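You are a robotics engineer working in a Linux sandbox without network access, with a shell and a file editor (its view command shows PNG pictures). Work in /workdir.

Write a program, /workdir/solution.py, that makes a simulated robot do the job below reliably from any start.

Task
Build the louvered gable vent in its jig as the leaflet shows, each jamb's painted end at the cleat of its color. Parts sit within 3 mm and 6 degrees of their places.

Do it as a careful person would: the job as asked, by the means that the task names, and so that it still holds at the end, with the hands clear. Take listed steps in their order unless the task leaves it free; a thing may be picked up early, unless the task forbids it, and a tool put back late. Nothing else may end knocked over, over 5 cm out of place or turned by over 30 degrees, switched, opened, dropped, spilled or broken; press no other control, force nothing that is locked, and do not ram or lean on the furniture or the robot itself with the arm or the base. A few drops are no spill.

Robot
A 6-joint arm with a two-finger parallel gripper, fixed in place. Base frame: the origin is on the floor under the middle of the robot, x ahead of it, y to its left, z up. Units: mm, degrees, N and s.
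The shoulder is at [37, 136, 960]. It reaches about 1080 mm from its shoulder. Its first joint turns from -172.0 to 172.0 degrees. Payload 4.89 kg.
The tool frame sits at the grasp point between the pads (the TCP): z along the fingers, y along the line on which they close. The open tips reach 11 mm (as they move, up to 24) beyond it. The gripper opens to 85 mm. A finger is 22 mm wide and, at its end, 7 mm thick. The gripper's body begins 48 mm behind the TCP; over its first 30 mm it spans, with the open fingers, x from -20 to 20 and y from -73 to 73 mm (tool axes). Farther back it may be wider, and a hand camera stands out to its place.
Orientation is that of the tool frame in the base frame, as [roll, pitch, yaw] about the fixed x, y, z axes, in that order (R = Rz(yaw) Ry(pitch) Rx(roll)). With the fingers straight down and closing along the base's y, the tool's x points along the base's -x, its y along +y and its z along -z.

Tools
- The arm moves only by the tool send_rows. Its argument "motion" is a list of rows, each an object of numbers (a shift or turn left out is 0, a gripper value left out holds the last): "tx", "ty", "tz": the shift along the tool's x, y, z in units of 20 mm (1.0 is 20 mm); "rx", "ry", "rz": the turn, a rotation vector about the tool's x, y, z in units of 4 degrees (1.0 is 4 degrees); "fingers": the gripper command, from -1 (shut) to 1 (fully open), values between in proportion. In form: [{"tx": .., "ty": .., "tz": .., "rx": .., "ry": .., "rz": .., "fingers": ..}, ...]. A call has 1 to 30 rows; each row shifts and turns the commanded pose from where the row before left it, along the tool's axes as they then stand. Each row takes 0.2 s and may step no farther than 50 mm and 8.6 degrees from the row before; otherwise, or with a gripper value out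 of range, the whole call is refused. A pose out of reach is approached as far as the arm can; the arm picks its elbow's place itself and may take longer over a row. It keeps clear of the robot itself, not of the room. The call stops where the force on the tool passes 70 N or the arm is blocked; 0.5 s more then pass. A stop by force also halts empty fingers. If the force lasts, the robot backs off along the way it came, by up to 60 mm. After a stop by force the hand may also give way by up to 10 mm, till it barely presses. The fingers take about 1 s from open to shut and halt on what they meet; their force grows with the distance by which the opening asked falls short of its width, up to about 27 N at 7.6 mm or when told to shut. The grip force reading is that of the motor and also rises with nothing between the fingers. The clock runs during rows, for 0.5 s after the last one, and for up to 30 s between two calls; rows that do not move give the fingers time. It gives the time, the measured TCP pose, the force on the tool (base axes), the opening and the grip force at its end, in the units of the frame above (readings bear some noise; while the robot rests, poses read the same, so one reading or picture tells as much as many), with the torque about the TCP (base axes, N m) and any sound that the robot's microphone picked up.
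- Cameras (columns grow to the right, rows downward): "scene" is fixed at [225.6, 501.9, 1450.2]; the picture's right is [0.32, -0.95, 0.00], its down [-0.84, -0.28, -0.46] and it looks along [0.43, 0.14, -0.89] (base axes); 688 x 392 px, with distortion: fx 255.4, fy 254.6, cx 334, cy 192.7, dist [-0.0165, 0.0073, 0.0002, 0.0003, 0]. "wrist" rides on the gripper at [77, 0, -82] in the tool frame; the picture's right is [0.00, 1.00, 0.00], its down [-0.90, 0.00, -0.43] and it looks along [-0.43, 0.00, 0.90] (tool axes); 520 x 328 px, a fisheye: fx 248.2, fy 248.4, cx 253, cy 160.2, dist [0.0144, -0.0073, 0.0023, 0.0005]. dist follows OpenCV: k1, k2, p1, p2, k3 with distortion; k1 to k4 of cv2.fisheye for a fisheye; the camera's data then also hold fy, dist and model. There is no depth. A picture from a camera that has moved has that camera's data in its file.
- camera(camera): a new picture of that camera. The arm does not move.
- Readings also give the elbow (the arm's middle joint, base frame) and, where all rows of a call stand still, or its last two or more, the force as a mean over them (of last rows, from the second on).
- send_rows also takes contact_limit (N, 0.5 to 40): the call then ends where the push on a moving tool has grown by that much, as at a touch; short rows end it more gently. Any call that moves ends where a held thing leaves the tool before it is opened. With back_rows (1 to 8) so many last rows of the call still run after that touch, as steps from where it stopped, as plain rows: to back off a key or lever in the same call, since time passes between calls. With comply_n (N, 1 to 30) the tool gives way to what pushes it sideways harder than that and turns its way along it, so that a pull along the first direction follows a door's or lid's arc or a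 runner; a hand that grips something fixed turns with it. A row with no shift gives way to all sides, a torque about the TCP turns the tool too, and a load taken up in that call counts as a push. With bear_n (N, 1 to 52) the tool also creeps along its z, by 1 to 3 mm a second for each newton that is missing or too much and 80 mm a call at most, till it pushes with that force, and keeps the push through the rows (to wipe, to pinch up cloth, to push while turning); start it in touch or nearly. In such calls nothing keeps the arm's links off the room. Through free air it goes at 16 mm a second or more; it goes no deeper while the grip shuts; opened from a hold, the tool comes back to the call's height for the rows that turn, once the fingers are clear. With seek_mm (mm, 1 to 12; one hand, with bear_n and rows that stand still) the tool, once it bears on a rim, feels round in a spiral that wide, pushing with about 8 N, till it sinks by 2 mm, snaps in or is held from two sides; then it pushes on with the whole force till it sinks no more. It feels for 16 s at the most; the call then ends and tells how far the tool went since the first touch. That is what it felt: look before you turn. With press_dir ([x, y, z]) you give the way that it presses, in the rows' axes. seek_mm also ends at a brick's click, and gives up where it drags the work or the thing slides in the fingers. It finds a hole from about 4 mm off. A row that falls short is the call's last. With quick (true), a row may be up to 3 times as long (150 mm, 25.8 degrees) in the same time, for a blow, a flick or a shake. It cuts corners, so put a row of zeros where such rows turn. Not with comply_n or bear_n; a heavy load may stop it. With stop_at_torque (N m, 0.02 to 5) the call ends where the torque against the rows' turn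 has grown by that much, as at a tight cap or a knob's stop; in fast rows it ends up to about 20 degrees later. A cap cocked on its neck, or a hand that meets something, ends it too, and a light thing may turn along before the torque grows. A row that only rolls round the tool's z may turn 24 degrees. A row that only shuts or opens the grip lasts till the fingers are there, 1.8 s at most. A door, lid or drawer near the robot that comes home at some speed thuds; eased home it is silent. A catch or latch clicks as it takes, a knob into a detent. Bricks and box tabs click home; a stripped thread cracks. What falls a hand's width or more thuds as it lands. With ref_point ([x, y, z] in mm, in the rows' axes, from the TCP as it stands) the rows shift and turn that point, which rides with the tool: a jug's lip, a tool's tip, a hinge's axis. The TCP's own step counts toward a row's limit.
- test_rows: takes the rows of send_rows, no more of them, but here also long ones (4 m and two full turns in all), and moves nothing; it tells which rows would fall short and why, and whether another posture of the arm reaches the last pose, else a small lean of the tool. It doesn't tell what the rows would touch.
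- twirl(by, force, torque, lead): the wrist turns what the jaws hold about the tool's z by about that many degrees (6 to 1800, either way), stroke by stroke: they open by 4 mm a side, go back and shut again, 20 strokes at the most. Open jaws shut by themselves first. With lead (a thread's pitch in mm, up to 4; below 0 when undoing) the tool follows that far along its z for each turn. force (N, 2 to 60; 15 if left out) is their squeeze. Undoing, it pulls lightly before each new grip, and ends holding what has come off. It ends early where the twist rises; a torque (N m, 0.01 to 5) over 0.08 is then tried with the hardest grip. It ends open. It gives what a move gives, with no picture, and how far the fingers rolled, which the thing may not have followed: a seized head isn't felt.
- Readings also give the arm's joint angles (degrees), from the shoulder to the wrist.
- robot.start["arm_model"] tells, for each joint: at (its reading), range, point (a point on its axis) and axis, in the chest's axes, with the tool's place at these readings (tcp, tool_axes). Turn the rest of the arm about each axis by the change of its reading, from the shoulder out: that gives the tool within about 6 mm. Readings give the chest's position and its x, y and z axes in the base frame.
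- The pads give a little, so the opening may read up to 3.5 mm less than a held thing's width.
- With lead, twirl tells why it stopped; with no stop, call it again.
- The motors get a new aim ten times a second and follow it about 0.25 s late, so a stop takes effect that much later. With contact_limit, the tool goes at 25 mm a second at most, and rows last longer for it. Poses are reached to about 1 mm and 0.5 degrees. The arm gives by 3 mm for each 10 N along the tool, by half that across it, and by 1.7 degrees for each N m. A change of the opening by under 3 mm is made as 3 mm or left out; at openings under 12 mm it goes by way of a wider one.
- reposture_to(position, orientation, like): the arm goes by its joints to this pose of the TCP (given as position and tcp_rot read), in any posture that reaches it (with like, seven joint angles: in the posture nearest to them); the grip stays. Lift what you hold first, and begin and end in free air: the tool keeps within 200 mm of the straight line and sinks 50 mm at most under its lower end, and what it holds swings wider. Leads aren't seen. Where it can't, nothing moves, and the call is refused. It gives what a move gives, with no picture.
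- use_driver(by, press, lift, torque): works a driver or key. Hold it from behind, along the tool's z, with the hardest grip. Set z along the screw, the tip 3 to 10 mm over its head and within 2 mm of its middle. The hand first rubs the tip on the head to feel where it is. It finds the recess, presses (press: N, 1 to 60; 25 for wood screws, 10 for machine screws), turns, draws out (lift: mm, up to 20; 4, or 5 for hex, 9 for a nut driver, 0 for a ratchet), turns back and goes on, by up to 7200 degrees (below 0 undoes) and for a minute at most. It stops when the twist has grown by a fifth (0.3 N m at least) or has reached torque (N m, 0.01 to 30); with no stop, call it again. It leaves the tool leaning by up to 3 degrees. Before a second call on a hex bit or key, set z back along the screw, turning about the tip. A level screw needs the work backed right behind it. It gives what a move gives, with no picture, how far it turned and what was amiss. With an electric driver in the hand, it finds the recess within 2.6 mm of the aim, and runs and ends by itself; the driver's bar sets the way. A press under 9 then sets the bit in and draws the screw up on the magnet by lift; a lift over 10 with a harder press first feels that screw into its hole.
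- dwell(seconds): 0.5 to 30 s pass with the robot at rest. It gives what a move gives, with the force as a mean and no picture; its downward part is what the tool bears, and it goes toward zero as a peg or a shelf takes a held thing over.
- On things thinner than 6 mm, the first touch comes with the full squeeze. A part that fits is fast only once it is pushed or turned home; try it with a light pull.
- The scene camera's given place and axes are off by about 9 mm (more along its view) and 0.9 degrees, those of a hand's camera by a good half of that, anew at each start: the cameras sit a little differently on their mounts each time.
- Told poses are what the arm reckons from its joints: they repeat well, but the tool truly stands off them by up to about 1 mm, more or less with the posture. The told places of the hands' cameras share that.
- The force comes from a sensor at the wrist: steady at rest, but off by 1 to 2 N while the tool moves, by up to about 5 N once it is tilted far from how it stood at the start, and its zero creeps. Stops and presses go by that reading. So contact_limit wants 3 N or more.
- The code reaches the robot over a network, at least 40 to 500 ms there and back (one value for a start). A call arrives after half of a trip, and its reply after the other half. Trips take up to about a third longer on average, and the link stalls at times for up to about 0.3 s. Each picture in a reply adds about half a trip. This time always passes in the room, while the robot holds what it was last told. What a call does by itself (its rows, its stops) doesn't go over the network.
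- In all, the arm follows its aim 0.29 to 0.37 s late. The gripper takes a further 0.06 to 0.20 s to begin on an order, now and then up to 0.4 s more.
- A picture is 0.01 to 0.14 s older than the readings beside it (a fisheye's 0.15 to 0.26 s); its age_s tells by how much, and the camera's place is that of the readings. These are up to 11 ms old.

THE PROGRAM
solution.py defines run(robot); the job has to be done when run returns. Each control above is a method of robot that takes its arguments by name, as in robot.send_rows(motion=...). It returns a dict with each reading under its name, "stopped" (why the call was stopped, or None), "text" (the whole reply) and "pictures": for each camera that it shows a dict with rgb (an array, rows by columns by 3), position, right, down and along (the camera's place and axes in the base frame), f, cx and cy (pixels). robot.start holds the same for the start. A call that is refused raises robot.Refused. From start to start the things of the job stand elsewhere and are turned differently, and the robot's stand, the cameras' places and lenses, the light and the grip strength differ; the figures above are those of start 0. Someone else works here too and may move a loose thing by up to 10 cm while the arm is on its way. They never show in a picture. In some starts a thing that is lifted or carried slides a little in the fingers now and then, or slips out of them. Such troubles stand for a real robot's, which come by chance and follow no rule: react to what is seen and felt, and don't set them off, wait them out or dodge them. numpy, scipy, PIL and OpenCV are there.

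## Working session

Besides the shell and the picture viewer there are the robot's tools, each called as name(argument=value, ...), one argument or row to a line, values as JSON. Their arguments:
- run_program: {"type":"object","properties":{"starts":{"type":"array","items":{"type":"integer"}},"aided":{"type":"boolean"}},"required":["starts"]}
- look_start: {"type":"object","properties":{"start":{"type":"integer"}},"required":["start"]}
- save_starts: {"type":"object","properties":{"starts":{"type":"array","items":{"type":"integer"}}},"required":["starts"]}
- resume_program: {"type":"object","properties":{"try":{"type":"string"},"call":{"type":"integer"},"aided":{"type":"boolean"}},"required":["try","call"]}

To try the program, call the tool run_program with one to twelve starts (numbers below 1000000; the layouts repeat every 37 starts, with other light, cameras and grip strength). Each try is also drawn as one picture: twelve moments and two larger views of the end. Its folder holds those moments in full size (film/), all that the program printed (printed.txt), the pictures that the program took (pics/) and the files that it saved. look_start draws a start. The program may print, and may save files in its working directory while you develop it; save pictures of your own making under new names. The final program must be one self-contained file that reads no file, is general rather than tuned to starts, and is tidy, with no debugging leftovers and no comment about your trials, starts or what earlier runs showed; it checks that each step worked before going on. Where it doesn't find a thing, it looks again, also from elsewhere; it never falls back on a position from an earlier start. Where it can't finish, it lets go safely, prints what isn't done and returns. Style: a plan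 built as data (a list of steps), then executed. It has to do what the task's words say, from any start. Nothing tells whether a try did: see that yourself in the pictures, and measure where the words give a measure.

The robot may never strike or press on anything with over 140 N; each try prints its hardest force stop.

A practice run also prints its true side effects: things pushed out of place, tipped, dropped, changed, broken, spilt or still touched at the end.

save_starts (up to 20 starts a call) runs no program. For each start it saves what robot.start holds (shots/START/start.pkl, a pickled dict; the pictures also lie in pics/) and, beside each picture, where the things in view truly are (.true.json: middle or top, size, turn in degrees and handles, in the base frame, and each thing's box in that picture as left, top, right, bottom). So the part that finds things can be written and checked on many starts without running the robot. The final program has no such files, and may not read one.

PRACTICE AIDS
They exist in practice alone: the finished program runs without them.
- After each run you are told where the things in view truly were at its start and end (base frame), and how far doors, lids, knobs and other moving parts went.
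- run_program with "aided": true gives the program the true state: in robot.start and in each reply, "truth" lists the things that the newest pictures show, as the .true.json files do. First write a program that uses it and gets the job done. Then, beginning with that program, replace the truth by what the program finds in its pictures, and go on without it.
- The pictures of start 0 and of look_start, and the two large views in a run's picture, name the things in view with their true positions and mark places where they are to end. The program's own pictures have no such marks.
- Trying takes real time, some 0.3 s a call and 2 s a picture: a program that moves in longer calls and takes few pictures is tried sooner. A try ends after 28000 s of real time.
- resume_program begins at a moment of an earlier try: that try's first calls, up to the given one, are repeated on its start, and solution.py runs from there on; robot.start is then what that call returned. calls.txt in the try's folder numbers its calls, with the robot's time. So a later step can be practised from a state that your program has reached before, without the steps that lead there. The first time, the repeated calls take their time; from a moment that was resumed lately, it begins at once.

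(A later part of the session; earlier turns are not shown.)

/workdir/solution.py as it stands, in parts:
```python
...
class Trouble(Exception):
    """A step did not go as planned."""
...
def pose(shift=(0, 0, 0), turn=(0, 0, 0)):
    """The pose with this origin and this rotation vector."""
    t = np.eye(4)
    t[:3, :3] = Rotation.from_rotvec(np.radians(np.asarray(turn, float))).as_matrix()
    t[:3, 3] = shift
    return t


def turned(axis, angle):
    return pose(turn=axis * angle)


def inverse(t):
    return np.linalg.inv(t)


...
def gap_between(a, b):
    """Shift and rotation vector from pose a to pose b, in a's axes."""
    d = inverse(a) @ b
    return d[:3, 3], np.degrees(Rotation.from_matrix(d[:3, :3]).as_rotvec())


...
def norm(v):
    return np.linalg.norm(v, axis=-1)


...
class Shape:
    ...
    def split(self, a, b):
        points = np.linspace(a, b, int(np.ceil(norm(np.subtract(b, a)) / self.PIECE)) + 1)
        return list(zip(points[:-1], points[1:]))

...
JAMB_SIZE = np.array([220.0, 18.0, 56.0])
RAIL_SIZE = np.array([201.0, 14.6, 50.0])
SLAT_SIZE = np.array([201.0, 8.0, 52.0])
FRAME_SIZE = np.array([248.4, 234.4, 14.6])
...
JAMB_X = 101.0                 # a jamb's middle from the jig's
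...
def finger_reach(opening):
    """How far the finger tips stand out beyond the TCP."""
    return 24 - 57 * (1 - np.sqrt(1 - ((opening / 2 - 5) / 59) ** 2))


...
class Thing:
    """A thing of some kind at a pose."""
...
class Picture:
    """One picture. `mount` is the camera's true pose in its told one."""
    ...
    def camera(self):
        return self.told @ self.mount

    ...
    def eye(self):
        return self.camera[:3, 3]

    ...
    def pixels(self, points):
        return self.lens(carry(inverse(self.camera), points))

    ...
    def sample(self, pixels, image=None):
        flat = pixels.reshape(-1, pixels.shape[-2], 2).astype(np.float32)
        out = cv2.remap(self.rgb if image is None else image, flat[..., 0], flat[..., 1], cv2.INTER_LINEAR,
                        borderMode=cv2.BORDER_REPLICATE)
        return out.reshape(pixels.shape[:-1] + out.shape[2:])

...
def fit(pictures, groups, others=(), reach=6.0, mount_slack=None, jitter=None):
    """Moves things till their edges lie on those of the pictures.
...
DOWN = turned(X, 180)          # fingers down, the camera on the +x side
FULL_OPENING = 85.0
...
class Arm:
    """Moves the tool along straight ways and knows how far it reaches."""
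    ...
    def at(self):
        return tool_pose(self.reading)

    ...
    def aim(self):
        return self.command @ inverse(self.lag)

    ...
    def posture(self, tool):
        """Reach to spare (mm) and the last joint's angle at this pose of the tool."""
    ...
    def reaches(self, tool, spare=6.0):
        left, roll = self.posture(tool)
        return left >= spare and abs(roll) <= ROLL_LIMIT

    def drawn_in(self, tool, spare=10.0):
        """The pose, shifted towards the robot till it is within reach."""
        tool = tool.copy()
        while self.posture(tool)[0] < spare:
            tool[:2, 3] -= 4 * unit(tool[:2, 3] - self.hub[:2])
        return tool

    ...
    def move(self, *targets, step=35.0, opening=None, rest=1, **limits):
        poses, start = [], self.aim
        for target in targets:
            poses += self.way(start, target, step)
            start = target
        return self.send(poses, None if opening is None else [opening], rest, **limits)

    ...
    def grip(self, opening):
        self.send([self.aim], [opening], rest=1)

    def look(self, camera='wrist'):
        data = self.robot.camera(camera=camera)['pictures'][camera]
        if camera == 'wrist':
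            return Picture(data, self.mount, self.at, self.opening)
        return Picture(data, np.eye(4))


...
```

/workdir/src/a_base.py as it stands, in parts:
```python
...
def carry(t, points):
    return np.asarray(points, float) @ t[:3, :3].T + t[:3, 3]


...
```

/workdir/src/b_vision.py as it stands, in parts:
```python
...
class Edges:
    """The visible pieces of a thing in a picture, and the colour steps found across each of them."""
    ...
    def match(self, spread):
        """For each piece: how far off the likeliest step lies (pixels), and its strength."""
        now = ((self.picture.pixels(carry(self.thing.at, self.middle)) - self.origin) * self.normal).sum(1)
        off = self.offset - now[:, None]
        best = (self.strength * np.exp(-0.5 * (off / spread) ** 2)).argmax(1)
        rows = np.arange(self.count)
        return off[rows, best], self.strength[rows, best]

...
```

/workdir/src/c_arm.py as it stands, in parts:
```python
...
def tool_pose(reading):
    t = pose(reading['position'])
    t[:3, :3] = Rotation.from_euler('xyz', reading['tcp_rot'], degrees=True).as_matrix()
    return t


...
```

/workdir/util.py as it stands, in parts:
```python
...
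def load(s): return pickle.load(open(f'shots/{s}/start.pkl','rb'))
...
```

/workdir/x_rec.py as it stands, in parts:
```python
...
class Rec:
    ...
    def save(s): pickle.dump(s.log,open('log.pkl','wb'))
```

```bash
cd /workdir && cat build.py x_rec.py x_survey.py dev.py util.py; cat x_t.py; ls runs v
```

```text
import sys,glob
src=''.join(open(f).read() for f in sorted(glob.glob('/workdir/src/*.py')))
if len(sys.argv)>1:
    for f in sys.argv[1:]: src+='\n\n'+open(f).read()
else:
    src=''.join(l for l in src.splitlines(True) if '# DEV' not in l)
open('/workdir/solution.py','w').write(src)
import pickle, time
np.set_printoptions(precision=2,suppress=True,linewidth=200)
class Rec:
    def __init__(s,r): s.r=r; s.start=r.start; s.Refused=r.Refused; s.log=[('start',{},r.start)]
    def __getattr__(s,n):
        def f(**k):
            o=getattr(s.r,n)(**k); s.log.append((n,k,o)); return o
        return f
    def save(s): pickle.dump(s.log,open('log.pkl','wb'))
def unproject(p,uv,z):
    # dev only
    P=p.eye+p.camera[:3,2]*(z-p.eye[2])/p.camera[2,2]
    for _ in range(25):
        u=p.pixels(P); J=np.stack([p.pixels(P+e)-u for e in (X,Y)],1); d=np.linalg.solve(J,uv-u); P[:2]+=d*min(1,200/norm(d))
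    return P
def coarse_jig(p):
    a=p.data['rgb'].astype(float)+6
    red=(a[...,0]/a[...,1]>1.9)&(a[...,1]/a[...,2]<1.2)&(a[...,0]>50); blue=(a[...,2]/a[...,0]>1.35)&(a[...,2]>35)
    def blobs(m):
        n,l,st,c=cv2.connectedComponentsWithStats(m.astype(np.uint8)); o=[]
        for i in range(1,n):
            if st[i,4]>8:
                try: o.append(unproject(p,c[i],764))
                except Exception: pass
        return o
    best=None; B=blobs(blue)
    for r in blobs(red):
        for b in B:
            d=norm(r-b)
            if abs(d-181)<18:
                q=(r+b)/2+np.linspace(-35,35,30)[:,None]*(b-r)/d-Z*12; ey=np.cross(Z,(b-r)/d)
                val=lambda o:p.sample(p.pixels(q+ey*o)).min(1).mean()
                sc=max(val(o) for o in (-3,0,3))/max(val(15),val(-15))
                if best is None or sc>best[0]: best=(sc,(r+b)/2+ey*120,np.degrees(np.arctan2(*(b-r)[1::-1])))
    return pose((*best[1][:2],752),Z*best[2])
SURVEY=[(-330,-120,90,0),(-430,-10,0,0),(-230,-10,180,0),(-100,0,0,0),(0,-120,90,0),(130,30,180,0),(200,60,0,0),(330,-100,90,-10),(420,40,180,0)]
def run(robot):
    robot=Rec(robot); arm=Arm(robot)
    print(arm.hub,arm.span,arm.aside,arm.crank,arm.hand_length)
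    jig=coarse_jig(Picture(robot.start['pictures']['scene'],np.eye(4)))
    for x,y,az,tilt in SURVEY:
        t=jig@pose((x,y,290),Z*(az+180))@DOWN@turned(Y,tilt)@pose((-77.8,0,81.8))
        t=arm.drawn_in(t,20)
        arm.move(t,rest=2); e=np.r_[gap_between(t,arm.at)]
        print(np.array(arm.posture(t)),arm.reading['joint angles'],e,arm.reading['stopped'])
        arm.look()
    for k in range(3):
        arm.lag=inverse(arm.at)@arm.command; arm.move(t,step=8); print(np.r_[gap_between(t,arm.at)])
    robot.save()
import glob, pickle, json, time, sys
exec(''.join(open(f).read() for f in sorted(glob.glob('/workdir/src/*.py'))))
from PIL import Image
np.set_printoptions(precision=2,suppress=True,linewidth=180)
def save(a,n): Image.fromarray(a).save(n)
def toolof(r):
    t=pose(r['position']); t[:3,:3]=Rotation.from_euler('xyz',r['tcp_rot'],degrees=True).as_matrix(); return t
def overlay(p,things,k=3,g=.7,steps=True):
    im=cv2.resize((255*(p.data['rgb']/255.)**g).astype(np.uint8),None,fx=k,fy=k,interpolation=cv2.INTER_CUBIC)
    for t in things:
        e=Edges(p,t,things,3)
        if not e.count: continue
        off,st=e.match(.8)
        for i,o,s,w in zip(e.index,off,st,e.weight):
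            a,b=t.shape.pieces[i]; uv=(p.pixels(carry(t.at,[a*.7+b*.3,a*.3+b*.7]))+.5)*k-.5
            cv2.line(im,*[tuple((u*16).astype(int)) for u in uv],(0,255,0) if abs(o)<.9 and s>.02 else (255,0,255),1,cv2.LINE_AA,4)
    return im
def from_truth(t,dz=0):
    n=t['name']; c=np.array(t['centre'],float); z0=t['foot_top_z'][0]
    if 'jamb' in n: return Thing(n.split()[0]+' jamb',pose((*c[:2],z0+28),Z*(t['yaw']+90)))
    k={'louver slat':'slat','thick frame rail':'rail','face frame':'frame'}.get(n)
    if k: return Thing(k,pose((*c[:2],z0+{'slat':26,'rail':25,'frame':7.5}[k]),Z*t['yaw']))
import numpy as np, cv2, pickle, json
from PIL import Image
def load(s): return pickle.load(open(f'shots/{s}/start.pkl','rb'))
def up(a,k=3): return cv2.resize(a,None,fx=k,fy=k,interpolation=cv2.INTER_CUBIC)
def save(a,n): Image.fromarray(a).save(n)
def project(pic,P):
    P=np.asarray(P,float); d=P-pic['position']
    x=d@pic['right'];y=d@pic['down'];z=d@pic['along']; k=pic['dist']
    if pic['model']=='fisheye':
        r=np.hypot(x,y)+1e-9; t=np.arctan2(r,z); t2=t*t
        s=t*(1+t2*(k[0]+t2*(k[1]+t2*(k[2]+t2*k[3]))))/r
        u,v=x*s,y*s
    else:
        a,b=x/z,y/z; r2=a*a+b*b; s=1+r2*(k[0]+r2*(k[1]+r2*k[4]))
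        u=a*s+2*k[2]*a*b+k[3]*(r2+2*a*a); v=b*s+k[2]*(r2+2*b*b)+2*k[3]*a*b
    return np.stack([pic['cx']+pic['f']*u,pic['cy']+pic['fy']*v],-1)
def plane(pic,o,ex,ey,xr,yr,res=0.25):
    xs=np.arange(xr[0],xr[1],res); ys=np.arange(yr[1],yr[0],-res)
    P=np.array(o,float)+xs[None,:,None]*np.array(ex)+ys[:,None,None]*np.array(ey)
    uv=project(pic,P).astype(np.float32)
    return cv2.remap(pic['rgb'],uv[...,0],uv[...,1],cv2.INTER_CUBIC)
def grid(im,xr,yr,res=0.25,st=10):
    im=im.copy()
    for x in range(int(np.ceil(xr[0]/st)*st),int(xr[1]),st):
        c=int((x-xr[0])/res); cv2.line(im,(c,0),(c,10),(0,255,0),1)
        if x%(2*st)==0: cv2.putText(im,str(x),(c-12,22),0,0.4,(0,255,0),1)
        for y in range(int(np.ceil(yr[0]/st)*st),int(yr[1]),st):
            cv2.circle(im,(c,int((yr[1]-y)/res)),1,(0,255,255),-1)
    for y in range(int(np.ceil(yr[0]/st)*st),int(yr[1]),st):
        r=int((yr[1]-y)/res); cv2.putText(im,str(y),(2,r+4),0,0.4,(0,255,0),1)
    return im
def ax(deg): a=np.radians(deg); return np.array([np.cos(a),np.sin(a),0.]),np.array([-np.sin(a),np.cos(a),0.])
Z=np.array([0,0,1.])
def gam(a,g=0.7): return (255*(a/255.)**g).astype(np.uint8)
from scipy.spatial.transform import Rotation as Rot
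from scipy.optimize import least_squares
def corrected(pic,h):
    q=dict(pic); R=np.stack([pic['right'],pic['down'],pic['along']],1)
    U,_,V=np.linalg.svd(R); R=U@V
    q['position']=pic['position']+R@h[:3]; R=R@Rot.from_rotvec(np.radians(h[3:6])).as_matrix()
    q['right'],q['down'],q['along']=R.T
    if len(h)>6:
        q['f']=pic['f']*(1+h[6]/100);q['fy']=pic['fy']*(1+h[6]/100);q['cx']=pic['cx']+h[7];q['cy']=pic['cy']+h[8]
    return q
def rays(pic,uv):
    a=(uv[...,0]-pic['cx'])/pic['f'];b=(uv[...,1]-pic['cy'])/pic['fy'];k=pic['dist']; r=np.hypot(a,b)+1e-12
    if pic['model']=='fisheye':
        t=r.copy()
        for _ in range(6): t2=t*t; t=r/(1+t2*(k[0]+t2*(k[1]+t2*(k[2]+t2*k[3]))))
    else:
        q=r.copy()
        for _ in range(8): q2=q*q; q=r/(1+q2*(k[0]+q2*(k[1]+q2*k[4])))
        t=np.arctan(q)
    s=np.sin(t)/r
    return (a*s)[...,None]*pic['right']+(b*s)[...,None]*pic['down']+np.cos(t)[...,None]*pic['along']
def run(robot):
    robot=Rec(robot); arm=Arm(robot)
    t=pose((300,760,850),Z*-40)@DOWN
    arm.move(pose((0,0,80))@t,t,rest=2)
    out=[]
    def show(n):
        p=arm.look(); out.append((n,t,arm.at,p.data))
    show(np.zeros(6))
    seq=[(0,0,0,0,0,a) for a in (.1,.2,.3,.4,.5,.3,.1,0)]+[(0,a,0,0,0,0) for a in (.25,.5,.75,1,1.25,.75,.25,0)]+[(0,0,0,0,a,0) for a in (.2,.4,.6,.2,0)]
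    for s in seq:
        arm.move(t@pose(s[:3],s[3:]),rest=1); show(np.array(s))
    pickle.dump(out,open('o.pkl','wb'))
runs:
002_start1
004_start0
005_start0
006_start0
007_start2
007_start33
007_start35
008_start0
009_start0

v:
a.png
b.png
e0.png
e1.png
e10.png
e11.png
e12.png
e13.png
e2.png
e3.png
e4.png
e5.png
e6.png
e7.png
e8.png
e9.png
```

View /workdir/start0/pics/000_scene.png

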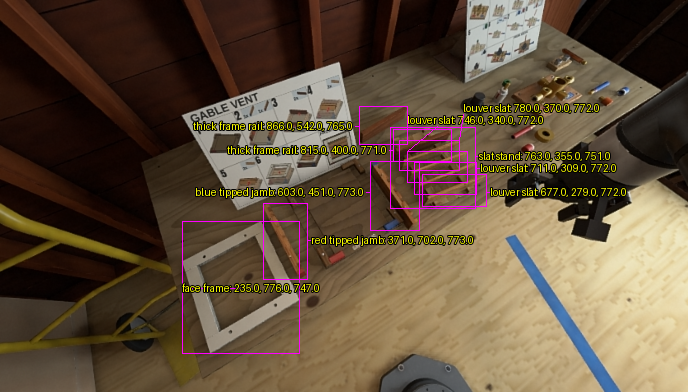

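```bash
cd /workdir && ls runs/007_start2 runs/007_start2/* | head -60; cat shots/0/pics/*scene*.true.json | head -150; cat jigs.json | head -c 1500
```

```text
runs/007_start2/calls.txt
runs/007_start2/film.png
runs/007_start2/log.pkl
runs/007_start2/printed.txt
runs/007_start2/solution.py

runs/007_start2:
calls.txt
film
film.png
log.pkl
pics
printed.txt
solution.py

runs/007_start2/film:
00_0s.png
01_11s.png
02_18s.png
03_18s.png
04_29s.png
05_38s.png
06_45s.png
07_52s.png
08_62s.png
09_62s.png
10_68s.png
11_71s.png

runs/007_start2/pics:
000_scene.json
000_scene.png
000_wrist.json
000_wrist.png
002_wrist.json
002_wrist.png
005_wrist.json
005_wrist.png
009_wrist.json
009_wrist.png
013_wrist.json
013_wrist.png
016_wrist.json
016_wrist.png
019_wrist.json
019_wrist.png
023_wrist.json
023_wrist.png
026_wrist.json
026_wrist.png
028_wrist.json
028_wrist.png
{"time_s": 0.0, "things": [{"name": "red tipped jamb", "centre": [371.0, 702.0, 773.0], "size": [18.0, 220.0, 66.0], "yaw": -40.0, "tilt": 0, "foot_top_z": [740.0, 806.0], "box": [263, 203, 307, 279]}, {"name": "blue tipped jamb", "centre": [603.0, 451.0, 773.0], "size": [18.0, 220.0, 66.0], "yaw": 136.0, "tilt": 0, "foot_top_z": [740.0, 806.0], "box": [370, 161, 419, 230]}, {"name": "louver slat", "centre": [677.0, 279.0, 772.0], "size": [201.0, 8.0, 52.0], "yaw": -49.0, "tilt": 0, "foot_top_z": [746.0, 798.0], "box": [422, 174, 486, 206]}, {"name": "louver slat", "centre": [711.0, 309.0, 772.0], "size": [201.0, 8.0, 52.0], "yaw": -49.0, "tilt": 0, "foot_top_z": [746.0, 798.0], "box": [414, 162, 476, 194]}, {"name": "louver slat", "centre": [746.0, 340.0, 772.0], "size": [201.0, 8.0, 52.0], "yaw": -49.0, "tilt": 0, "foot_top_z": [746.0, 798.0], "box": [407, 151, 467, 182]}, {"name": "louver slat", "centre": [780.0, 370.0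, 772.0], "size": [201.0, 8.0, 52.0], "yaw": -49.0, "tilt": 0, "foot_top_z": [746.0, 798.0], "box": [399, 140, 459, 170]}, {"name": "thick frame rail", "centre": [815.0, 400.0, 771.0], "size": [201.0, 15.0, 50.0], "yaw": -49.0, "tilt": 0, "foot_top_z": [746.0, 796.0], "box": [393, 129, 451, 161]}, {"name": "thick frame rail", "centre": [866.0, 542.0, 765.0], "size": [201.0, 15.0, 50.0], "yaw": -35.0, "tilt": 0, "foot_top_z": [740.0, 790.0], "box": [359, 106, 407, 144]}, {"name": "face frame", "centre": [235.0, 776.0, 747.0], "size": [248.0, 234.0, 15.0], "yaw": -131.0, "tilt": 0, "foot_top_z": [740.0, 755.0], "box": [182, 221, 299, 353]}, {"name": "slat stand", "centre": [763.0, 355.0, 751.0], "size": [150.0, 270.0, 22.0], "yaw": -49.0, "tilt": 0, "foot_top_z": [740.0, 762.0], "box": [390, 127, 475, 208]}]}{"0": [524.5582709126895, 577.4636956772168, -41.16182810643109], "1": [438.75369079241034, 551.5184679235647, -42.39070828129932], "2": [605.0623417216111, 499.29592656099226, -45.41017223200188], "3": [426.70646787013186, 543.9563253733759, -43.510277682036175], "4": [483.67538640363904, 552.8007036972235, -39.07264773696711], "5": [536.5337569932061, 510.3900533880845, -45.96758029444987], "6": [542.4534693329983, 502.33622445387033, -43.4340193290212], "7": [472.7781202183896, 625.5792950692615, -46.36745895688203], "8": [492.1607898420393, 534.1817582503915, -44.22851452973032], "9": [591.1524807938397, 422.5902900264357, -48.41125292901913], "10": [658.869138583509, 537.5446236790668, -51.074979248904555], "11": [529.4185399313752, 512.36828431961, -52.14162142053342], "12": [418.0564753046775, 597.465903913481, -42.50660783543571], "13": [433.1557940633937, 527.2772127071429, -39.989293919497825], "14": [479.5376270983475, 491.73281481536094, -45.09903357486077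], "15": [648.6663784514191, 511.71160390033225, -49.40613665592148], "16": [427.63951215092885, 669.5533804644938, -40.80529644659025], "17": [542.6244654265977, 395.70549061598996, -49.92981982101722], "18": [587.9103437695685, 525.611565527034, -46.16397185429558], "19": [478.8751635493696, 543.1377528785454, -43.41345456048936], "20": [446.03519367184305, 647.9904965366991, -38.495494451295784], "21": [485.56038403622205, 595.2110722549667, -38.73746138612201], "22": [388.0525613763598, 615.3670952858337, -38
```

```bash
cd /workdir && python3 -c "
import pickle,numpy as np,cv2
from PIL import Image
L=pickle.load(open('runs/007_start33/log.pkl','rb'))
ims=[o['pictures']['wrist']['rgb'] for n,k,o in L if n=='camera']
g=np.vstack([np.hstack(ims[i*3:i*3+3]) for i in range(3)])
Image.fromarray(g).save('v/a.png')
"; ls runs/005_start0/pics runs/006_start0/pics
```

```text
runs/005_start0/pics:
000_scene.json
000_scene.png
000_wrist.json
000_wrist.png
003_wrist.json
003_wrist.png
007_wrist.json
007_wrist.png
011_wrist.json
011_wrist.png
014_wrist.json
014_wrist.png
018_wrist.json
018_wrist.png
022_wrist.json
022_wrist.png
025_wrist.json
025_wrist.png
029_wrist.json
029_wrist.png
032_wrist.json
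032_wrist.png
036_wrist.json
036_wrist.png
040_wrist.json
040_wrist.png
044_wrist.json
044_wrist.png
048_wrist.json
048_wrist.png
052_wrist.json
052_wrist.png

runs/006_start0/pics:
000_scene.json
000_scene.png
000_wrist.json
000_wrist.png
004_wrist.json
004_wrist.png
008_wrist.json
008_wrist.png
012_wrist.json
012_wrist.png
016_wrist.json
016_wrist.png
021_wrist.json
021_wrist.png
025_wrist.json
025_wrist.png
028_wrist.json
028_wrist.png
032_wrist.json
032_wrist.png
036_wrist.json
036_wrist.png
041_wrist.json
041_wrist.png
045_wrist.json
045_wrist.png
051_wrist.json
051_wrist.png
054_wrist.json
054_wrist.png
058_wrist.json
058_wrist.png
064_wrist.json
064_wrist.png
069_wrist.json
069_wrist.png
074_wrist.json
074_wrist.png
079_wrist.json
079_wrist.png
084_wrist.json
084_wrist.png
089_wrist.json
089_wrist.png
```

View /workdir/v/a.png

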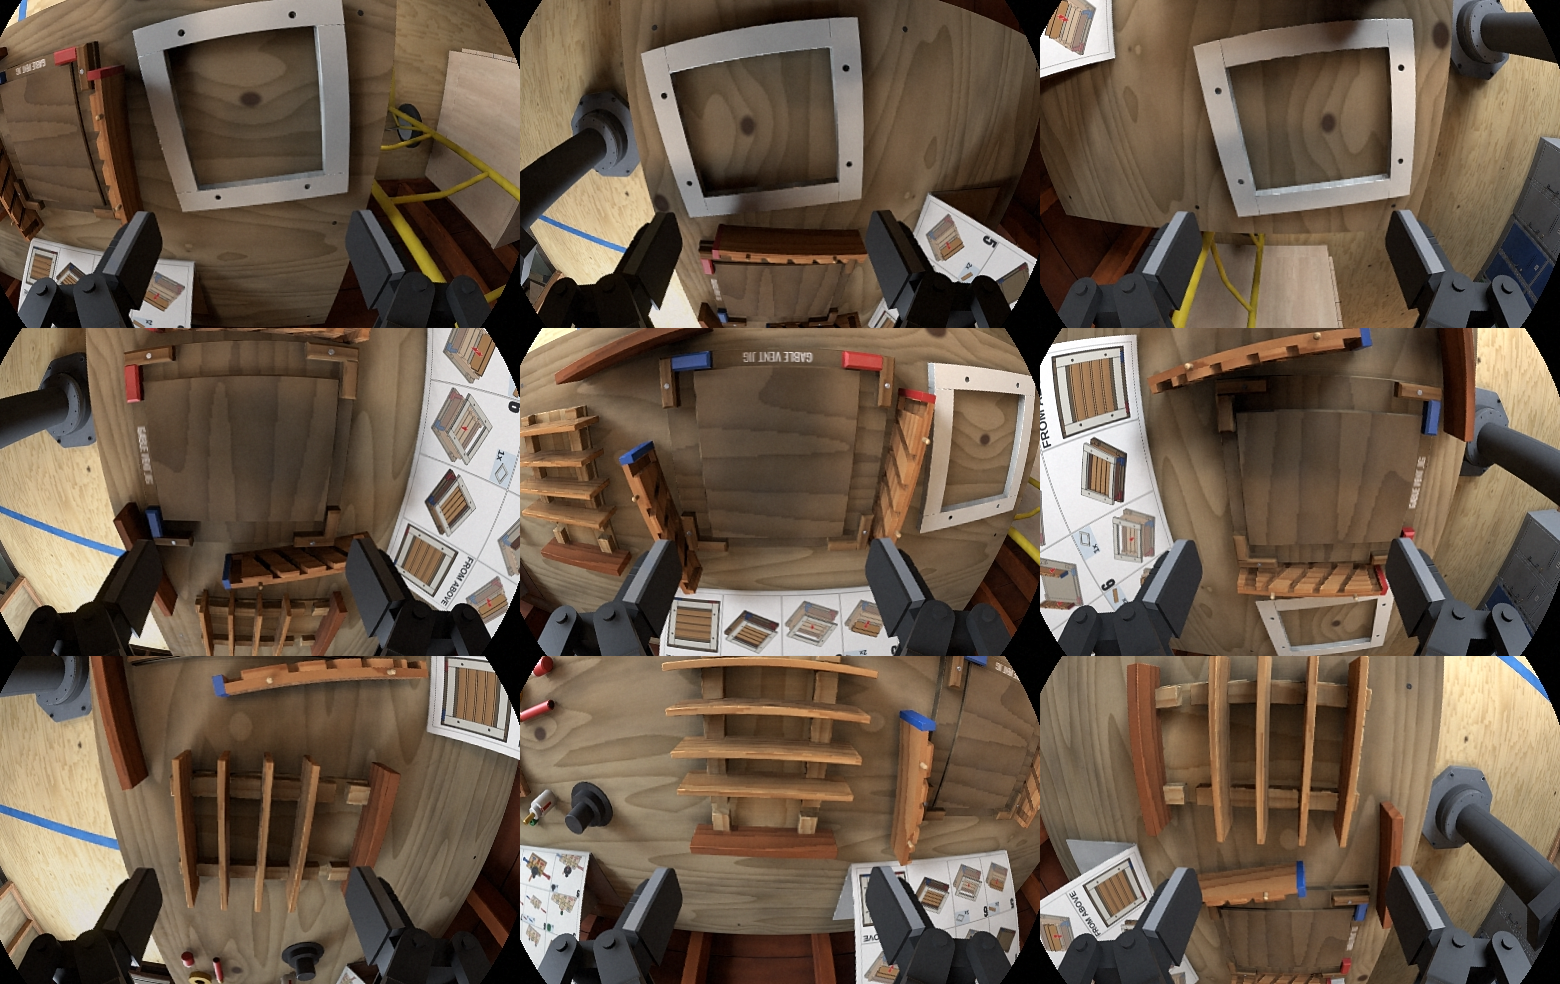

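```bash
cd /workdir && python3 -c "
from PIL import Image
import glob
f=sorted(glob.glob('runs/006_start0/film/*.png')); print(f, Image.open(f[0]).size)
ims=[Image.open(f[i]) for i in (2,5,8,10)]
w,h=ims[0].size
g=Image.new('RGB',(2*w,2*h))
for i,m in enumerate(ims): g.paste(m,((i%2)*w,(i//2)*h))
g.save('v/a.png')
"; head -c 1500 runs/007_start2/calls.txt
```

```text
['runs/006_start0/film/00_0s.png', 'runs/006_start0/film/01_12s.png', 'runs/006_start0/film/02_23s.png', 'runs/006_start0/film/03_34s.png', 'runs/006_start0/film/04_44s.png', 'runs/006_start0/film/05_54s.png', 'runs/006_start0/film/06_59s.png', 'runs/006_start0/film/07_71s.png', 'runs/006_start0/film/08_82s.png', 'runs/006_start0/film/09_93s.png', 'runs/006_start0/film/10_104s.png', 'runs/006_start0/film/11_112s.png'] (640, 400)
1 4.0 s send_rows
2 4.2 s camera
3 10.8 s send_rows
4 11.0 s camera
5 18.1 s send_rows
6 21.6 s send_rows
7 21.7 s camera
8 28.7 s send_rows
9 31.4 s send_rows
10 31.6 s camera
11 38.2 s send_rows
12 38.4 s camera
13 45.0 s send_rows
14 45.2 s camera
15 52.2 s send_rows
16 55.1 s send_rows
17 55.3 s camera
18 62.1 s send_rows
19 62.2 s camera
20 66.8 s send_rows
21 67.0 s camera
22 68.4 s send_rows
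23 69.7 s send_rows
24 71.0 s send_rows
```

View /workdir/v/a.png

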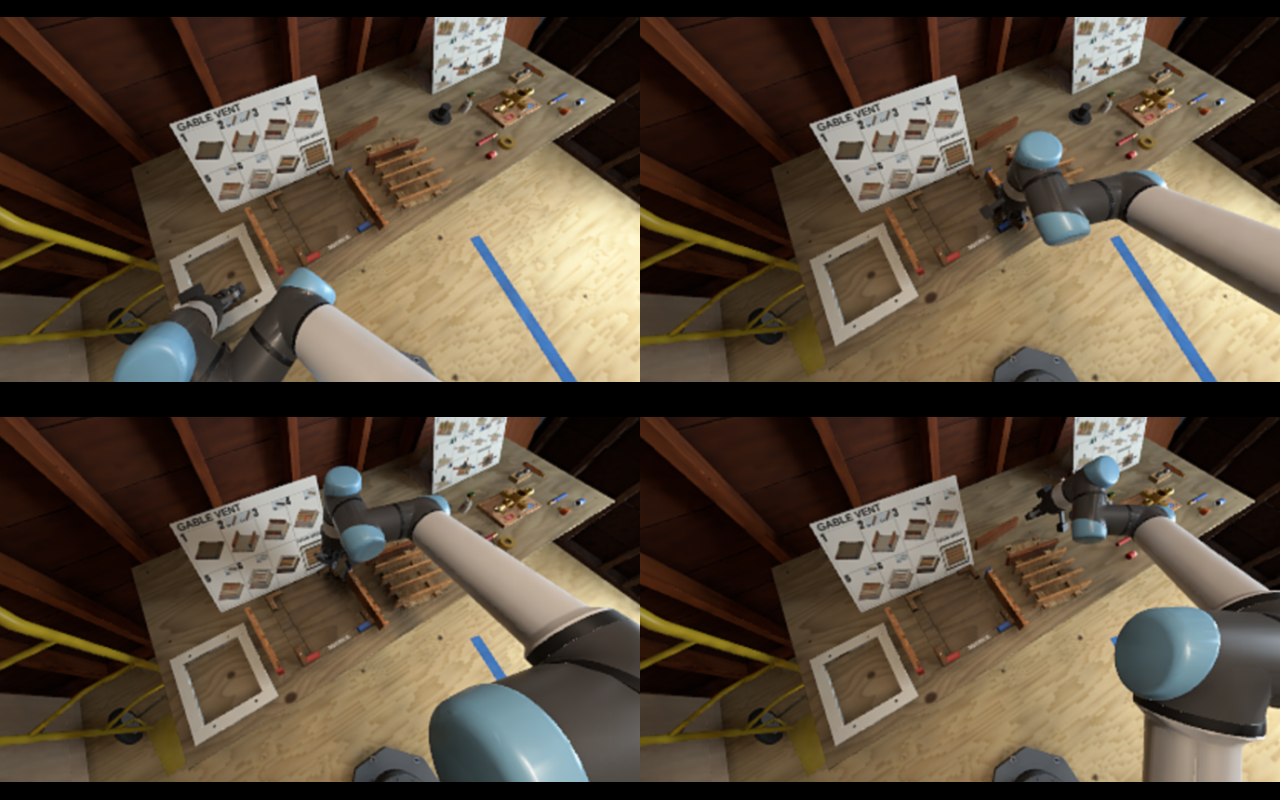

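```bash
cd /workdir && cat > src/e_job.py <<'EOF'


# ---------------------------------------------------------------- handling

SIZES = {'red jamb': JAMB_SIZE, 'blue jamb': JAMB_SIZE, 'rail': RAIL_SIZE, 'slat': SLAT_SIZE, 'frame': FRAME_SIZE}
ON_BENCH = [5, 5, 0.6, 0.5, 0.15, 3]
IN_HAND = [5, 0.4, 2, 0.5, 1.5, 0.4]
IN_JIG = [1.5, 1.5, 0.4, 0.5, 0.1, 0.5]
DRIFT = [1, 1, 0.6, 0.08, 0.08, 0.15]


def raised(t, height):
    return pose(Z * height) @ t


class Job:
    def __init__(self, robot):
        self.arm = Arm(robot)
        self.jig, self.loose, self.placed = None, [], []
        self.held, self.hold = None, None

    @property
    def things(self):
        return [self.jig] + self.placed + self.loose + [self.held] * (self.held is not None)

    def grasps(self, thing):
        size = SIZES[thing.kind]
        for tilt, least in ((0, 20), (10, 14), (20, 6), (30, -5), (40, -25)):
            for side in (180,) if 'jamb' in thing.kind else (0, 180):
                along = least + size[0] / 2 - 100
                tips = turned(Z, side) @ pose((along, 0, size[2] / 2 - 24)) @ DOWN @ turned(Y, tilt)
                yield tips @ pose(-Z * finger_reach(size[1]))

    def travel(self, target, opening=None):
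        arm = self.arm
        level = self.jig.at[2, 3] + 150
        up = raised(arm.aim, max(0, level - arm.aim[2, 3]))
        over = raised(target, max(0, level - target[2, 3]))
        arm.move(arm.drawn_in(up), arm.drawn_in(over), target, opening=opening, rest=2)

    def pick(self, thing, seat):
        arm = self.arm
        for grasp in self.grasps(thing):
            seats = [s for s in ([seat] if 'jamb' in thing.kind else [seat, seat @ turned(Z, 180)]) if arm.reaches(s @ grasp, 12)]
            if seats and arm.reaches(thing.at @ grasp, 12):
                break
        else:
            raise Trouble('out of reach')
        seat = min(seats, key=lambda s: abs(arm.posture(s @ grasp)[1] - arm.posture(thing.at @ grasp)[1]))
        self.travel(arm.drawn_in(raised(thing.at @ grasp, 60)), FULL_OPENING)
        was = thing.at
        found = fit([arm.look()], [([thing], ON_BENCH)], self.things)
        note('pick', thing.kind, found[thing], gap_between(was, thing.at))
        width = SIZES[thing.kind][1]
        arm.move(raised(thing.at @ grasp, 40), opening=width + 16, rest=3)
        stop = arm.move(thing.at @ grasp, step=5, contact_limit=6)
        note(' down', stop, gap_between(thing.at @ grasp, arm.at))
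        arm.grip(0)
        note(' shut', arm.opening, arm.reading['force'], gap_between(thing.at @ grasp, arm.at))
        self.loose.remove(thing)
        self.held, self.hold = thing, inverse(arm.at) @ thing.at
        arm.move(raised(arm.aim, 25), step=6)
        note(' up', arm.opening, arm.reading['force'], arm.reading['ft_torque'])
        return seat

    def tool_for(self, part):
        return part @ inverse(self.hold)

    def check(self):
        arm = self.arm
        self.held.at = arm.at @ self.hold
        was, jig = self.held.at, self.jig.at
        found = fit([arm.look()], [([self.held], IN_HAND), ([self.jig] + self.placed, DRIFT)] + [([t], IN_JIG) for t in self.placed], self.things, reach=8)
        self.hold = inverse(arm.at) @ self.held.at
        note(' check', found[self.held], gap_between(was, self.held.at), 'jig', found[self.jig], gap_between(jig, self.jig.at))

    def bring(self, part, back=12):
        arm = self.arm
        target = self.tool_for(part)
        for _ in range(3):
            arm.move(target, step=3)
            note(' bring', gap_between(part, arm.at @ self.hold))
            arm.lag = inverse(arm.at) @ arm.command
            arm.move(raised(target, back), step=6, rest=0)
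        arm.move(target, step=3)
        note(' bring', gap_between(part, arm.at @ self.hold))

    def release(self):
        arm, thing = self.arm, self.held
        thing.at = arm.at @ self.hold
        arm.grip(SIZES[thing.kind][1] + 16)
        arm.move(raised(arm.aim, 45), step=10, rest=0)
        self.held = None
        self.placed.append(thing)
        arm.move(raised(arm.aim, 25), opening=FULL_OPENING, rest=4)
        fit([arm.look()], [([self.jig] + self.placed, DRIFT)] + [([t], IN_JIG) for t in self.placed], self.things)
        for t in self.placed:
            note(' placed', t.kind, gap_between(self.jig.at, t.at))

    def put_jamb(self, seat):
        arm = self.arm
        self.travel(self.tool_for(raised(self.jig.at @ seat, 30)))
        self.check()
        self.bring(raised(self.jig.at @ seat, 20))
        for h in (15, 10, 5, 1, -1, -3):
            stop = arm.move(self.tool_for(raised(self.jig.at @ seat, h)), step=3, contact_limit=8)
            note(' lower', h, stop, gap_between(self.jig.at @ seat, arm.at @ self.hold), arm.reading['force'], arm.reading['ft_torque'])
            if stop:
                break
        self.release()
EOF
cat > x_dev.py <<'EOF'
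import pickle, time, base64, zlib
np.set_printoptions(precision=2,suppress=True,linewidth=200)
def _f(a):
    if isinstance(a,(tuple,list,np.ndarray)): return '('+' '.join(_f(b) for b in a)+')'
    if isinstance(a,(float,np.floating)): return '%.2f'%a if abs(a)<10 else '%.1f'%a
    return str(a)
def note(*a): print(*[_f(b) for b in a])
class Rec:
    def __init__(s,r): s.r=r; s.start=r.start; s.Refused=r.Refused; s.log=[('start',{},r.start)]
    def __getattr__(s,n):
        def f(**k):
            o=getattr(s.r,n)(**k); s.log.append((n,k,o)); return o
        return f
    def save(s): pickle.dump(s.log,open('log.pkl','wb'))
def from_truth(t):
    n=t['name']; c=np.array(t['centre'],float); z0=t['foot_top_z'][0]
    if 'jamb' in n: return Thing(n.split()[0]+' jamb',pose((*c[:2],z0+28),Z*(t['yaw']+90)))
    k={'louver slat':'slat','thick frame rail':'rail','face frame':'frame'}.get(n)
    if k: return Thing(k,pose((*c[:2],z0+{'slat':26,'rail':25,'frame':7.5}[k]),Z*t['yaw']))
def unproject(p,uv,z):
    P=p.eye+p.camera[:3,2]*(z-p.eye[2])/p.camera[2,2]
    for _ in range(25):
        u=p.pixels(P); J=np.stack([p.pixels(P+e)-u for e in (X,Y)],1); d=np.linalg.solve(J,uv-u); P[:2]+=d*min(1,200/norm(d))
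    return P
def coarse_jig(p):
    a=p.data['rgb'].astype(float)+6
    red=(a[...,0]/a[...,1]>1.9)&(a[...,1]/a[...,2]<1.2)&(a[...,0]>50); blue=(a[...,2]/a[...,0]>1.35)&(a[...,2]>35)
    def blobs(m):
        n,l,st,c=cv2.connectedComponentsWithStats(m.astype(np.uint8)); o=[]
        for i in range(1,n):
            if st[i,4]>8:
                try: o.append(unproject(p,c[i],764))
                except Exception: pass
        return o
    best=None; B=blobs(blue)
    for r in blobs(red):
        for b in B:
            d=norm(r-b)
            if abs(d-181)<18:
                q=(r+b)/2+np.linspace(-35,35,30)[:,None]*(b-r)/d-Z*12; ey=np.cross(Z,(b-r)/d)
                val=lambda o:p.sample(p.pixels(q+ey*o)).min(1).mean()
                sc=max(val(o) for o in (-3,0,3))/max(val(15),val(-15))
                if best is None or sc>best[0]: best=(sc,(r+b)/2+ey*120,np.degrees(np.arctan2(*(b-r)[1::-1])))
    return pose((*best[1][:2],752),Z*best[2])
SURVEY=[(-330,-120,90,0),(-430,-10,0,0),(-230,-10,180,0),(-100,0,0,0),(0,-120,90,0),(130,30,180,0),(200,60,0,0),(330,-100,90,-10),(420,40,180,0)]
def dev_survey(job,robot):
    arm=job.arm
    jig=coarse_jig(Picture(robot.start['pictures']['scene'],np.eye(4)))
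    pics=[]
    for x,y,az,tilt in SURVEY:
        t=jig@pose((x,y,290),Z*(az+180))@DOWN@turned(Y,tilt)@pose((-77.8,0,81.8))
        arm.move(arm.drawn_in(t,20),rest=2,step=45); pics.append(arm.look())
    tr=robot.camera(camera='scene')['truth']
    tr=tr['things'] if isinstance(tr,dict) else tr
    job.loose=[t for t in map(from_truth,tr) if t]
    for r in (10,6): fit(pics,[([t],[2,2,.5,.3,.1,1]) for t in job.loose],reach=r,mount_slack=[5,5,5,1,1,1],jitter=[.4]*3+[.07]*3)
    job.jig=Thing('jig',jig)
    for r in (25,14,7): f=fit(pics[3:7],[([job.jig],[15,15,.3,.05,.05,3])],job.loose,reach=r)
    f=fit(pics,[([t],[2,2,.5,.3,.1,1]) for t in job.things],reach=4,mount_slack=[5,5,5,1,1,1],jitter=[.4]*3+[.07]*3)
    note('survey',[v[0] for v in f.values()],gap_between(np.eye(4),arm.mount),gap_between(jig,job.jig.at))
def snap(job,robot,name):
    arm=job.arm
    d=dict(arm={k:v for k,v in arm.__dict__.items() if k not in('robot','reading')},
           jig=job.jig.at,loose=[(t.kind,t.at) for t in job.loose],placed=[(t.kind,t.at) for t in job.placed],
           held=job.held and (job.held.kind,job.held.at),hold=job.hold)
    pickle.dump(d,open('snap_%s.pkl'%name,'wb')); print('SNAP',name,'call',len(robot.log)-1)
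def restore(robot,blob):
    d=pickle.loads(base64.b64decode(blob))
    job=Job.__new__(Job); arm=job.arm=Arm.__new__(Arm); arm.__dict__.update(d['arm']); arm.robot=robot
    arm.reading=robot.dwell(seconds=.5)
    job.jig=Thing('jig',d['jig']); job.loose=[Thing(*t) for t in d['loose']]; job.placed=[Thing(*t) for t in d['placed']]
    job.held=d['held'] and Thing(*d['held']); job.hold=d['hold']
    return job
EOF
cat > x_t.py <<'EOF'
def run(robot):
    robot=Rec(robot); job=Job(robot)
    try:
        dev_survey(job,robot); snap(job,robot,'survey')
        for kind,x in (('red jamb',-1),('blue jamb',1)):
            seat=pose((x*JAMB_X,0,28),Z*90)
            job.pick(next(t for t in job.loose if t.kind==kind),job.jig.at@seat)
            job.put_jamb(seat)
        snap(job,robot,'jambs')
    finally: robot.save()
EOF
cat > build.py <<'EOF'
import sys,glob,base64
src=''.join(open(f).read() for f in sorted(glob.glob('/workdir/src/*.py')))
if len(sys.argv)>1:
    for f in sys.argv[1:]:
        if f.endswith('.pkl'): src+='\n\nBLOB=%r\n'%base64.b64encode(open(f,'rb').read())
        else: src+='\n\n'+open(f).read()
else:
    src=''.join(l for l in src.splitlines(True) if '# DEV' not in l)
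open('/workdir/solution.py','w').write(src)
EOF
python3 build.py x_dev.py x_t.py; python3 -c "
import json,numpy as np
j=json.load(open('jigs.json'))
print({k:int(np.hypot(v[0]-60,v[1])) for k,v in j.items()})
import pickle
L=pickle.load(open('runs/007_start33/log.pkl','rb')); print(type(L[2][2]['truth']), str(L[2][2]['truth'])[:300])"
```

```text
{'0': 741, '1': 669, '2': 739, '3': 656, '4': 696, '5': 698, '6': 696, '7': 749, '8': 687, '9': 678, '10': 804, '11': 694, '12': 696, '13': 645, '14': 646, '15': 779, '16': 763, '17': 624, '18': 744, '19': 685, '20': 754, '21': 731, '22': 697, '23': 646, '24': 701, '25': 748, '26': 705, '27': 740, '28': 734, '29': 690, '30': 725, '31': 788, '32': 762, '33': 829, '34': 595, '35': 802, '36': 669}
<class 'list'> [{'name': 'red tipped jamb', 'centre': [497.0, 719.0, 773.0], 'size': [18.0, 220.0, 66.0], 'yaw': -44.0, 'tilt': 0, 'foot_top_z': [740.0, 806.0]}, {'name': 'blue tipped jamb', 'centre': [769.0, 575.0, 773.0], 'size': [18.0, 220.0, 66.0], 'yaw': -30.0, 'tilt': 0, 'foot_top_z': [740.0, 806.0]}, {'name
```

run_program(
  starts=[0],
  aided=true,
)

```text
start 0: the program ran to its end; ended at 179 s after 75 calls; force stops 0; side effects: none; picture: runs/010_start0/film.png
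truly, at the start (base frame, mm): red tipped jamb middle [371.0, 702.0, 773.0], turned -40.0 degrees; blue tipped jamb middle [603.0, 451.0, 773.0], turned 136.0 degrees; louver slat middle [677.0, 279.0, 772.0], turned -49.0 degrees; louver slat middle [711.0, 309.0, 772.0], turned -49.0 degrees; louver slat middle [746.0, 340.0, 772.0], turned -49.0 degrees; louver slat middle [780.0, 370.0, 772.0], turned -49.0 degrees; thick frame rail middle [815.0, 400.0, 771.0], turned -49.0 degrees; thick frame rail middle [866.0, 542.0, 765.0], turned -35.0 degrees; face frame middle [235.0, 776.0, 747.0], turned -131.0 degrees; slat stand middle [763.0, 355.0, 751.0], turned -49.0 degrees
truly, at the end (base frame, mm): red tipped jamb middle [443.0, 646.0, 785.0], turned -41.0 degrees; blue tipped jamb middle [597.0, 515.0, 785.0], turned -41.0 degrees; louver slat middle [677.0, 279.0, 772.0], turned -49.0 degrees; louver slat middle [711.0, 309.0, 772.0], turned -49.0 degrees; louver slat middle [746.0, 340.0, 772.0], turned -49.0 degrees; louver slat middle [780.0, 370.0, 772.0], turned -49.0 degrees; thick frame rail middle [815.0, 400.0, 771.0], turned -49.0 degrees; thick frame rail middle [866.0, 542.0, 765.0], turned -35.0 degrees; face frame middle [235.0, 776.0, 747.0], turned -131.0 degrees; slat stand middle [763.0, 355.0, 751.0], turned -49.0 degrees; leaflet middle [633.0, 802.0, 873.0], turned -45.0 degrees
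)
survey (0.69 0.82 0.86 0.89 0.88 0.89 0.89 0.88 0.80 0.82) ((1.26 2.40 3.05) (0.05 0.24 0.40)) ((-5.29 -0.79 -0.02) (-0.20 0.04 0.49))
SNAP survey call 22
pick red jamb (0.71 105.7) ((0.34 -0.32 0.14) (0.03 0.08 -0.05))
 down None ((-1.23 -0.65 -0.45) (-0.10 -0.02 -0.13))
 shut 18.1 (-0.30 -0.60 1.50) ((-1.23 -0.65 -0.45) (-0.10 -0.02 -0.13))
 up 18.1 (0.10 -0.50 -0.70) (0.05 0.05 0.01)
 check (0.82 33.0) ((0.17 -0.21 0.56) (0.53 0.18 0.08)) jig (0.74 122.9) ((0.17 1.09 0.27) (0.04 -0.08 0.01))
 bring ((0.93 0.10 0.91) (0.37 -0.06 0.21))
 bring ((0.74 -0.83 -0.44) (-0.32 -0.16 -0.29))
 bring ((-0.25 -0.07 0.20) (-0.13 0.34 0.21))
 bring ((-0.29 -0.10 0.05) (0.18 -0.16 -0.19))
 lower 15 None ((-0.13 -0.20 14.6) (0.18 -0.16 -0.19)) (0.00 -0.40 -0.40) (0.03 0.00 0.02)
 lower 10 None ((-0.48 -0.01 11.3) (0.17 -0.56 -0.19)) (-1.30 -2.30 2.10) (0.22 -0.12 0.03)
 lower 5 None ((-1.62 -0.22 6.10) (0.17 -0.26 -0.19)) (-4.30 -6.30 3.90) (0.12 -0.04 0.01)
 lower 1 None ((-1.69 -0.23 5.30) (0.27 -0.26 -0.19)) (-3.40 -4.60 10.1) (-0.07 0.31 0.03)
 lower -1 None ((-1.66 -0.22 5.15) (0.18 -0.16 -0.19)) (-4.40 -7.40 14.3) (-0.06 0.17 0.02)
 lower -3 None ((-1.63 -0.10 5.10) (0.28 -0.06 -0.19)) (-5.20 -8.70 17.9) (-0.01 0.10 0.04)
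 placed red jamb ((-101.6 -1.86 33.3) (0.03 -0.06 90.0))
pick blue jamb (0.77 61.0) ((0.16 0.00 0.58) (-0.14 0.03 0.04))
 down None ((2.90 2.10 0.25) (0.05 -0.37 0.06))
 shut 18.1 (-0.50 0.00 0.90) ((2.83 2.03 0.25) (0.05 -0.37 0.06))
 up 18.1 (0.00 -0.20 -0.80) (0.06 -0.02 0.03)
 check (0.55 42.6) ((-0.01 1.48 0.12) (-0.90 -0.02 -0.35)) jig (0.76 96.0) ((-1.03 -0.35 0.33) (-0.01 0.07 0.06))
 bring ((-0.14 -0.68 -0.98) (0.17 -0.09 -0.09))
 bring ((0.06 0.02 -0.18) (0.17 -0.09 -0.09))
 bring ((0.00 0.23 0.22) (0.17 -0.09 -0.09))
 bring ((-0.22 -0.07 0.15) (-0.33 0.21 -0.09))
 lower 15 None ((-0.46 0.06 14.7) (-0.23 0.21 -0.09)) (-0.10 -0.30 -0.20) (0.02 0.00 0.02)
 lower 10 None ((-0.31 -0.00 9.35) (-0.33 0.21 -0.09)) (-0.10 -0.40 0.10) (0.03 0.00 0.03)
 lower 5 None ((-0.34 0.01 5.56) (-0.33 0.01 -0.09)) (-0.70 -1.30 0.90) (0.09 -0.05 0.01)
 lower 1 None ((-0.54 -1.09 3.30) (-0.43 0.11 -0.09)) (-1.10 -4.80 7.20) (0.05 -0.05 0.00)
 lower -1 None ((-0.26 -1.07 0.49) (-0.53 0.31 -0.29)) (-0.50 -3.80 4.70) (0.18 -0.25 -0.09)
 lower -3 None ((-0.31 -0.90 0.39) (-0.63 0.31 -0.29)) (-1.70 -4.70 9.20) (0.09 -0.24 -0.07)
 placed red jamb ((-98.2 -0.51 33.3) (-0.04 -0.15 90.1))
 placed blue jamb ((101.3 -0.69 28.8) (-0.72 -0.25 89.8))
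SNAP jambs call 75
```

```bash
cd /workdir && cat > dev.py <<'EOF'
import glob, pickle, json, time, sys
exec(''.join(open(f).read() for f in sorted(glob.glob('/workdir/src/*.py'))))
exec(open('/workdir/x_dev.py').read())
from PIL import Image
def save(a,n): Image.fromarray(a).save(n)
def overlay(p,things,k=3,g=.7):
    im=cv2.resize((255*(p.data['rgb']/255.)**g).astype(np.uint8),None,fx=k,fy=k,interpolation=cv2.INTER_CUBIC)
    for t in things:
        e=Edges(p,t,things,3)
        if not e.count: continue
        off,st=e.match(.8)
        for i,o,s,w in zip(e.index,off,st,e.weight):
            a,b=t.shape.pieces[i]; uv=(p.pixels(carry(t.at,[a*.7+b*.3,a*.3+b*.7]))+.5)*k-.5
            cv2.line(im,*[tuple((u*16).astype(int)) for u in uv],(0,255,0) if abs(o)<.9 and s>.02 else (255,0,255),1,cv2.LINE_AA,4)
    return im
def pics_of(run,mount):
    L=pickle.load(open(f'/workdir/runs/{run}/log.pkl','rb')); out=[]; r=L[0][2]
    for i,(n,k,o) in enumerate(L):
        if n=='camera':
            if k['camera']=='wrist': p=Picture(o['pictures']['wrist'],mount,tool_pose(r),r['finger_gap']); p.call=i; out.append(p)
        elif 'position' in o: r=o
    return out
def snap_of(run,name): return pickle.load(open(f'/workdir/runs/{run}/snap_{name}.pkl','rb'))
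def tile(ims,n):
    ims=list(ims)+[ims[0]*0]*(-len(ims)%n)
    return np.vstack([np.hstack(ims[i:i+n]) for i in range(0,len(ims),n)])
EOF
cat > t4.py <<'EOF'
from dev import *
d=snap_of('010_start0','survey'); P=pics_of('010_start0',d['arm']['mount']); print([p.call for p in P])
jig=Thing('jig',d['jig'])
save(tile([overlay(P[i],[jig],k=3)[:,200:1400] for i in (4,10)],1),'v/a.png')
EOF
python3 t4.py
```

```text
[2, 4, 7, 10, 12, 14, 17, 19, 21, 25, 31, 48, 51, 58, 75]
```

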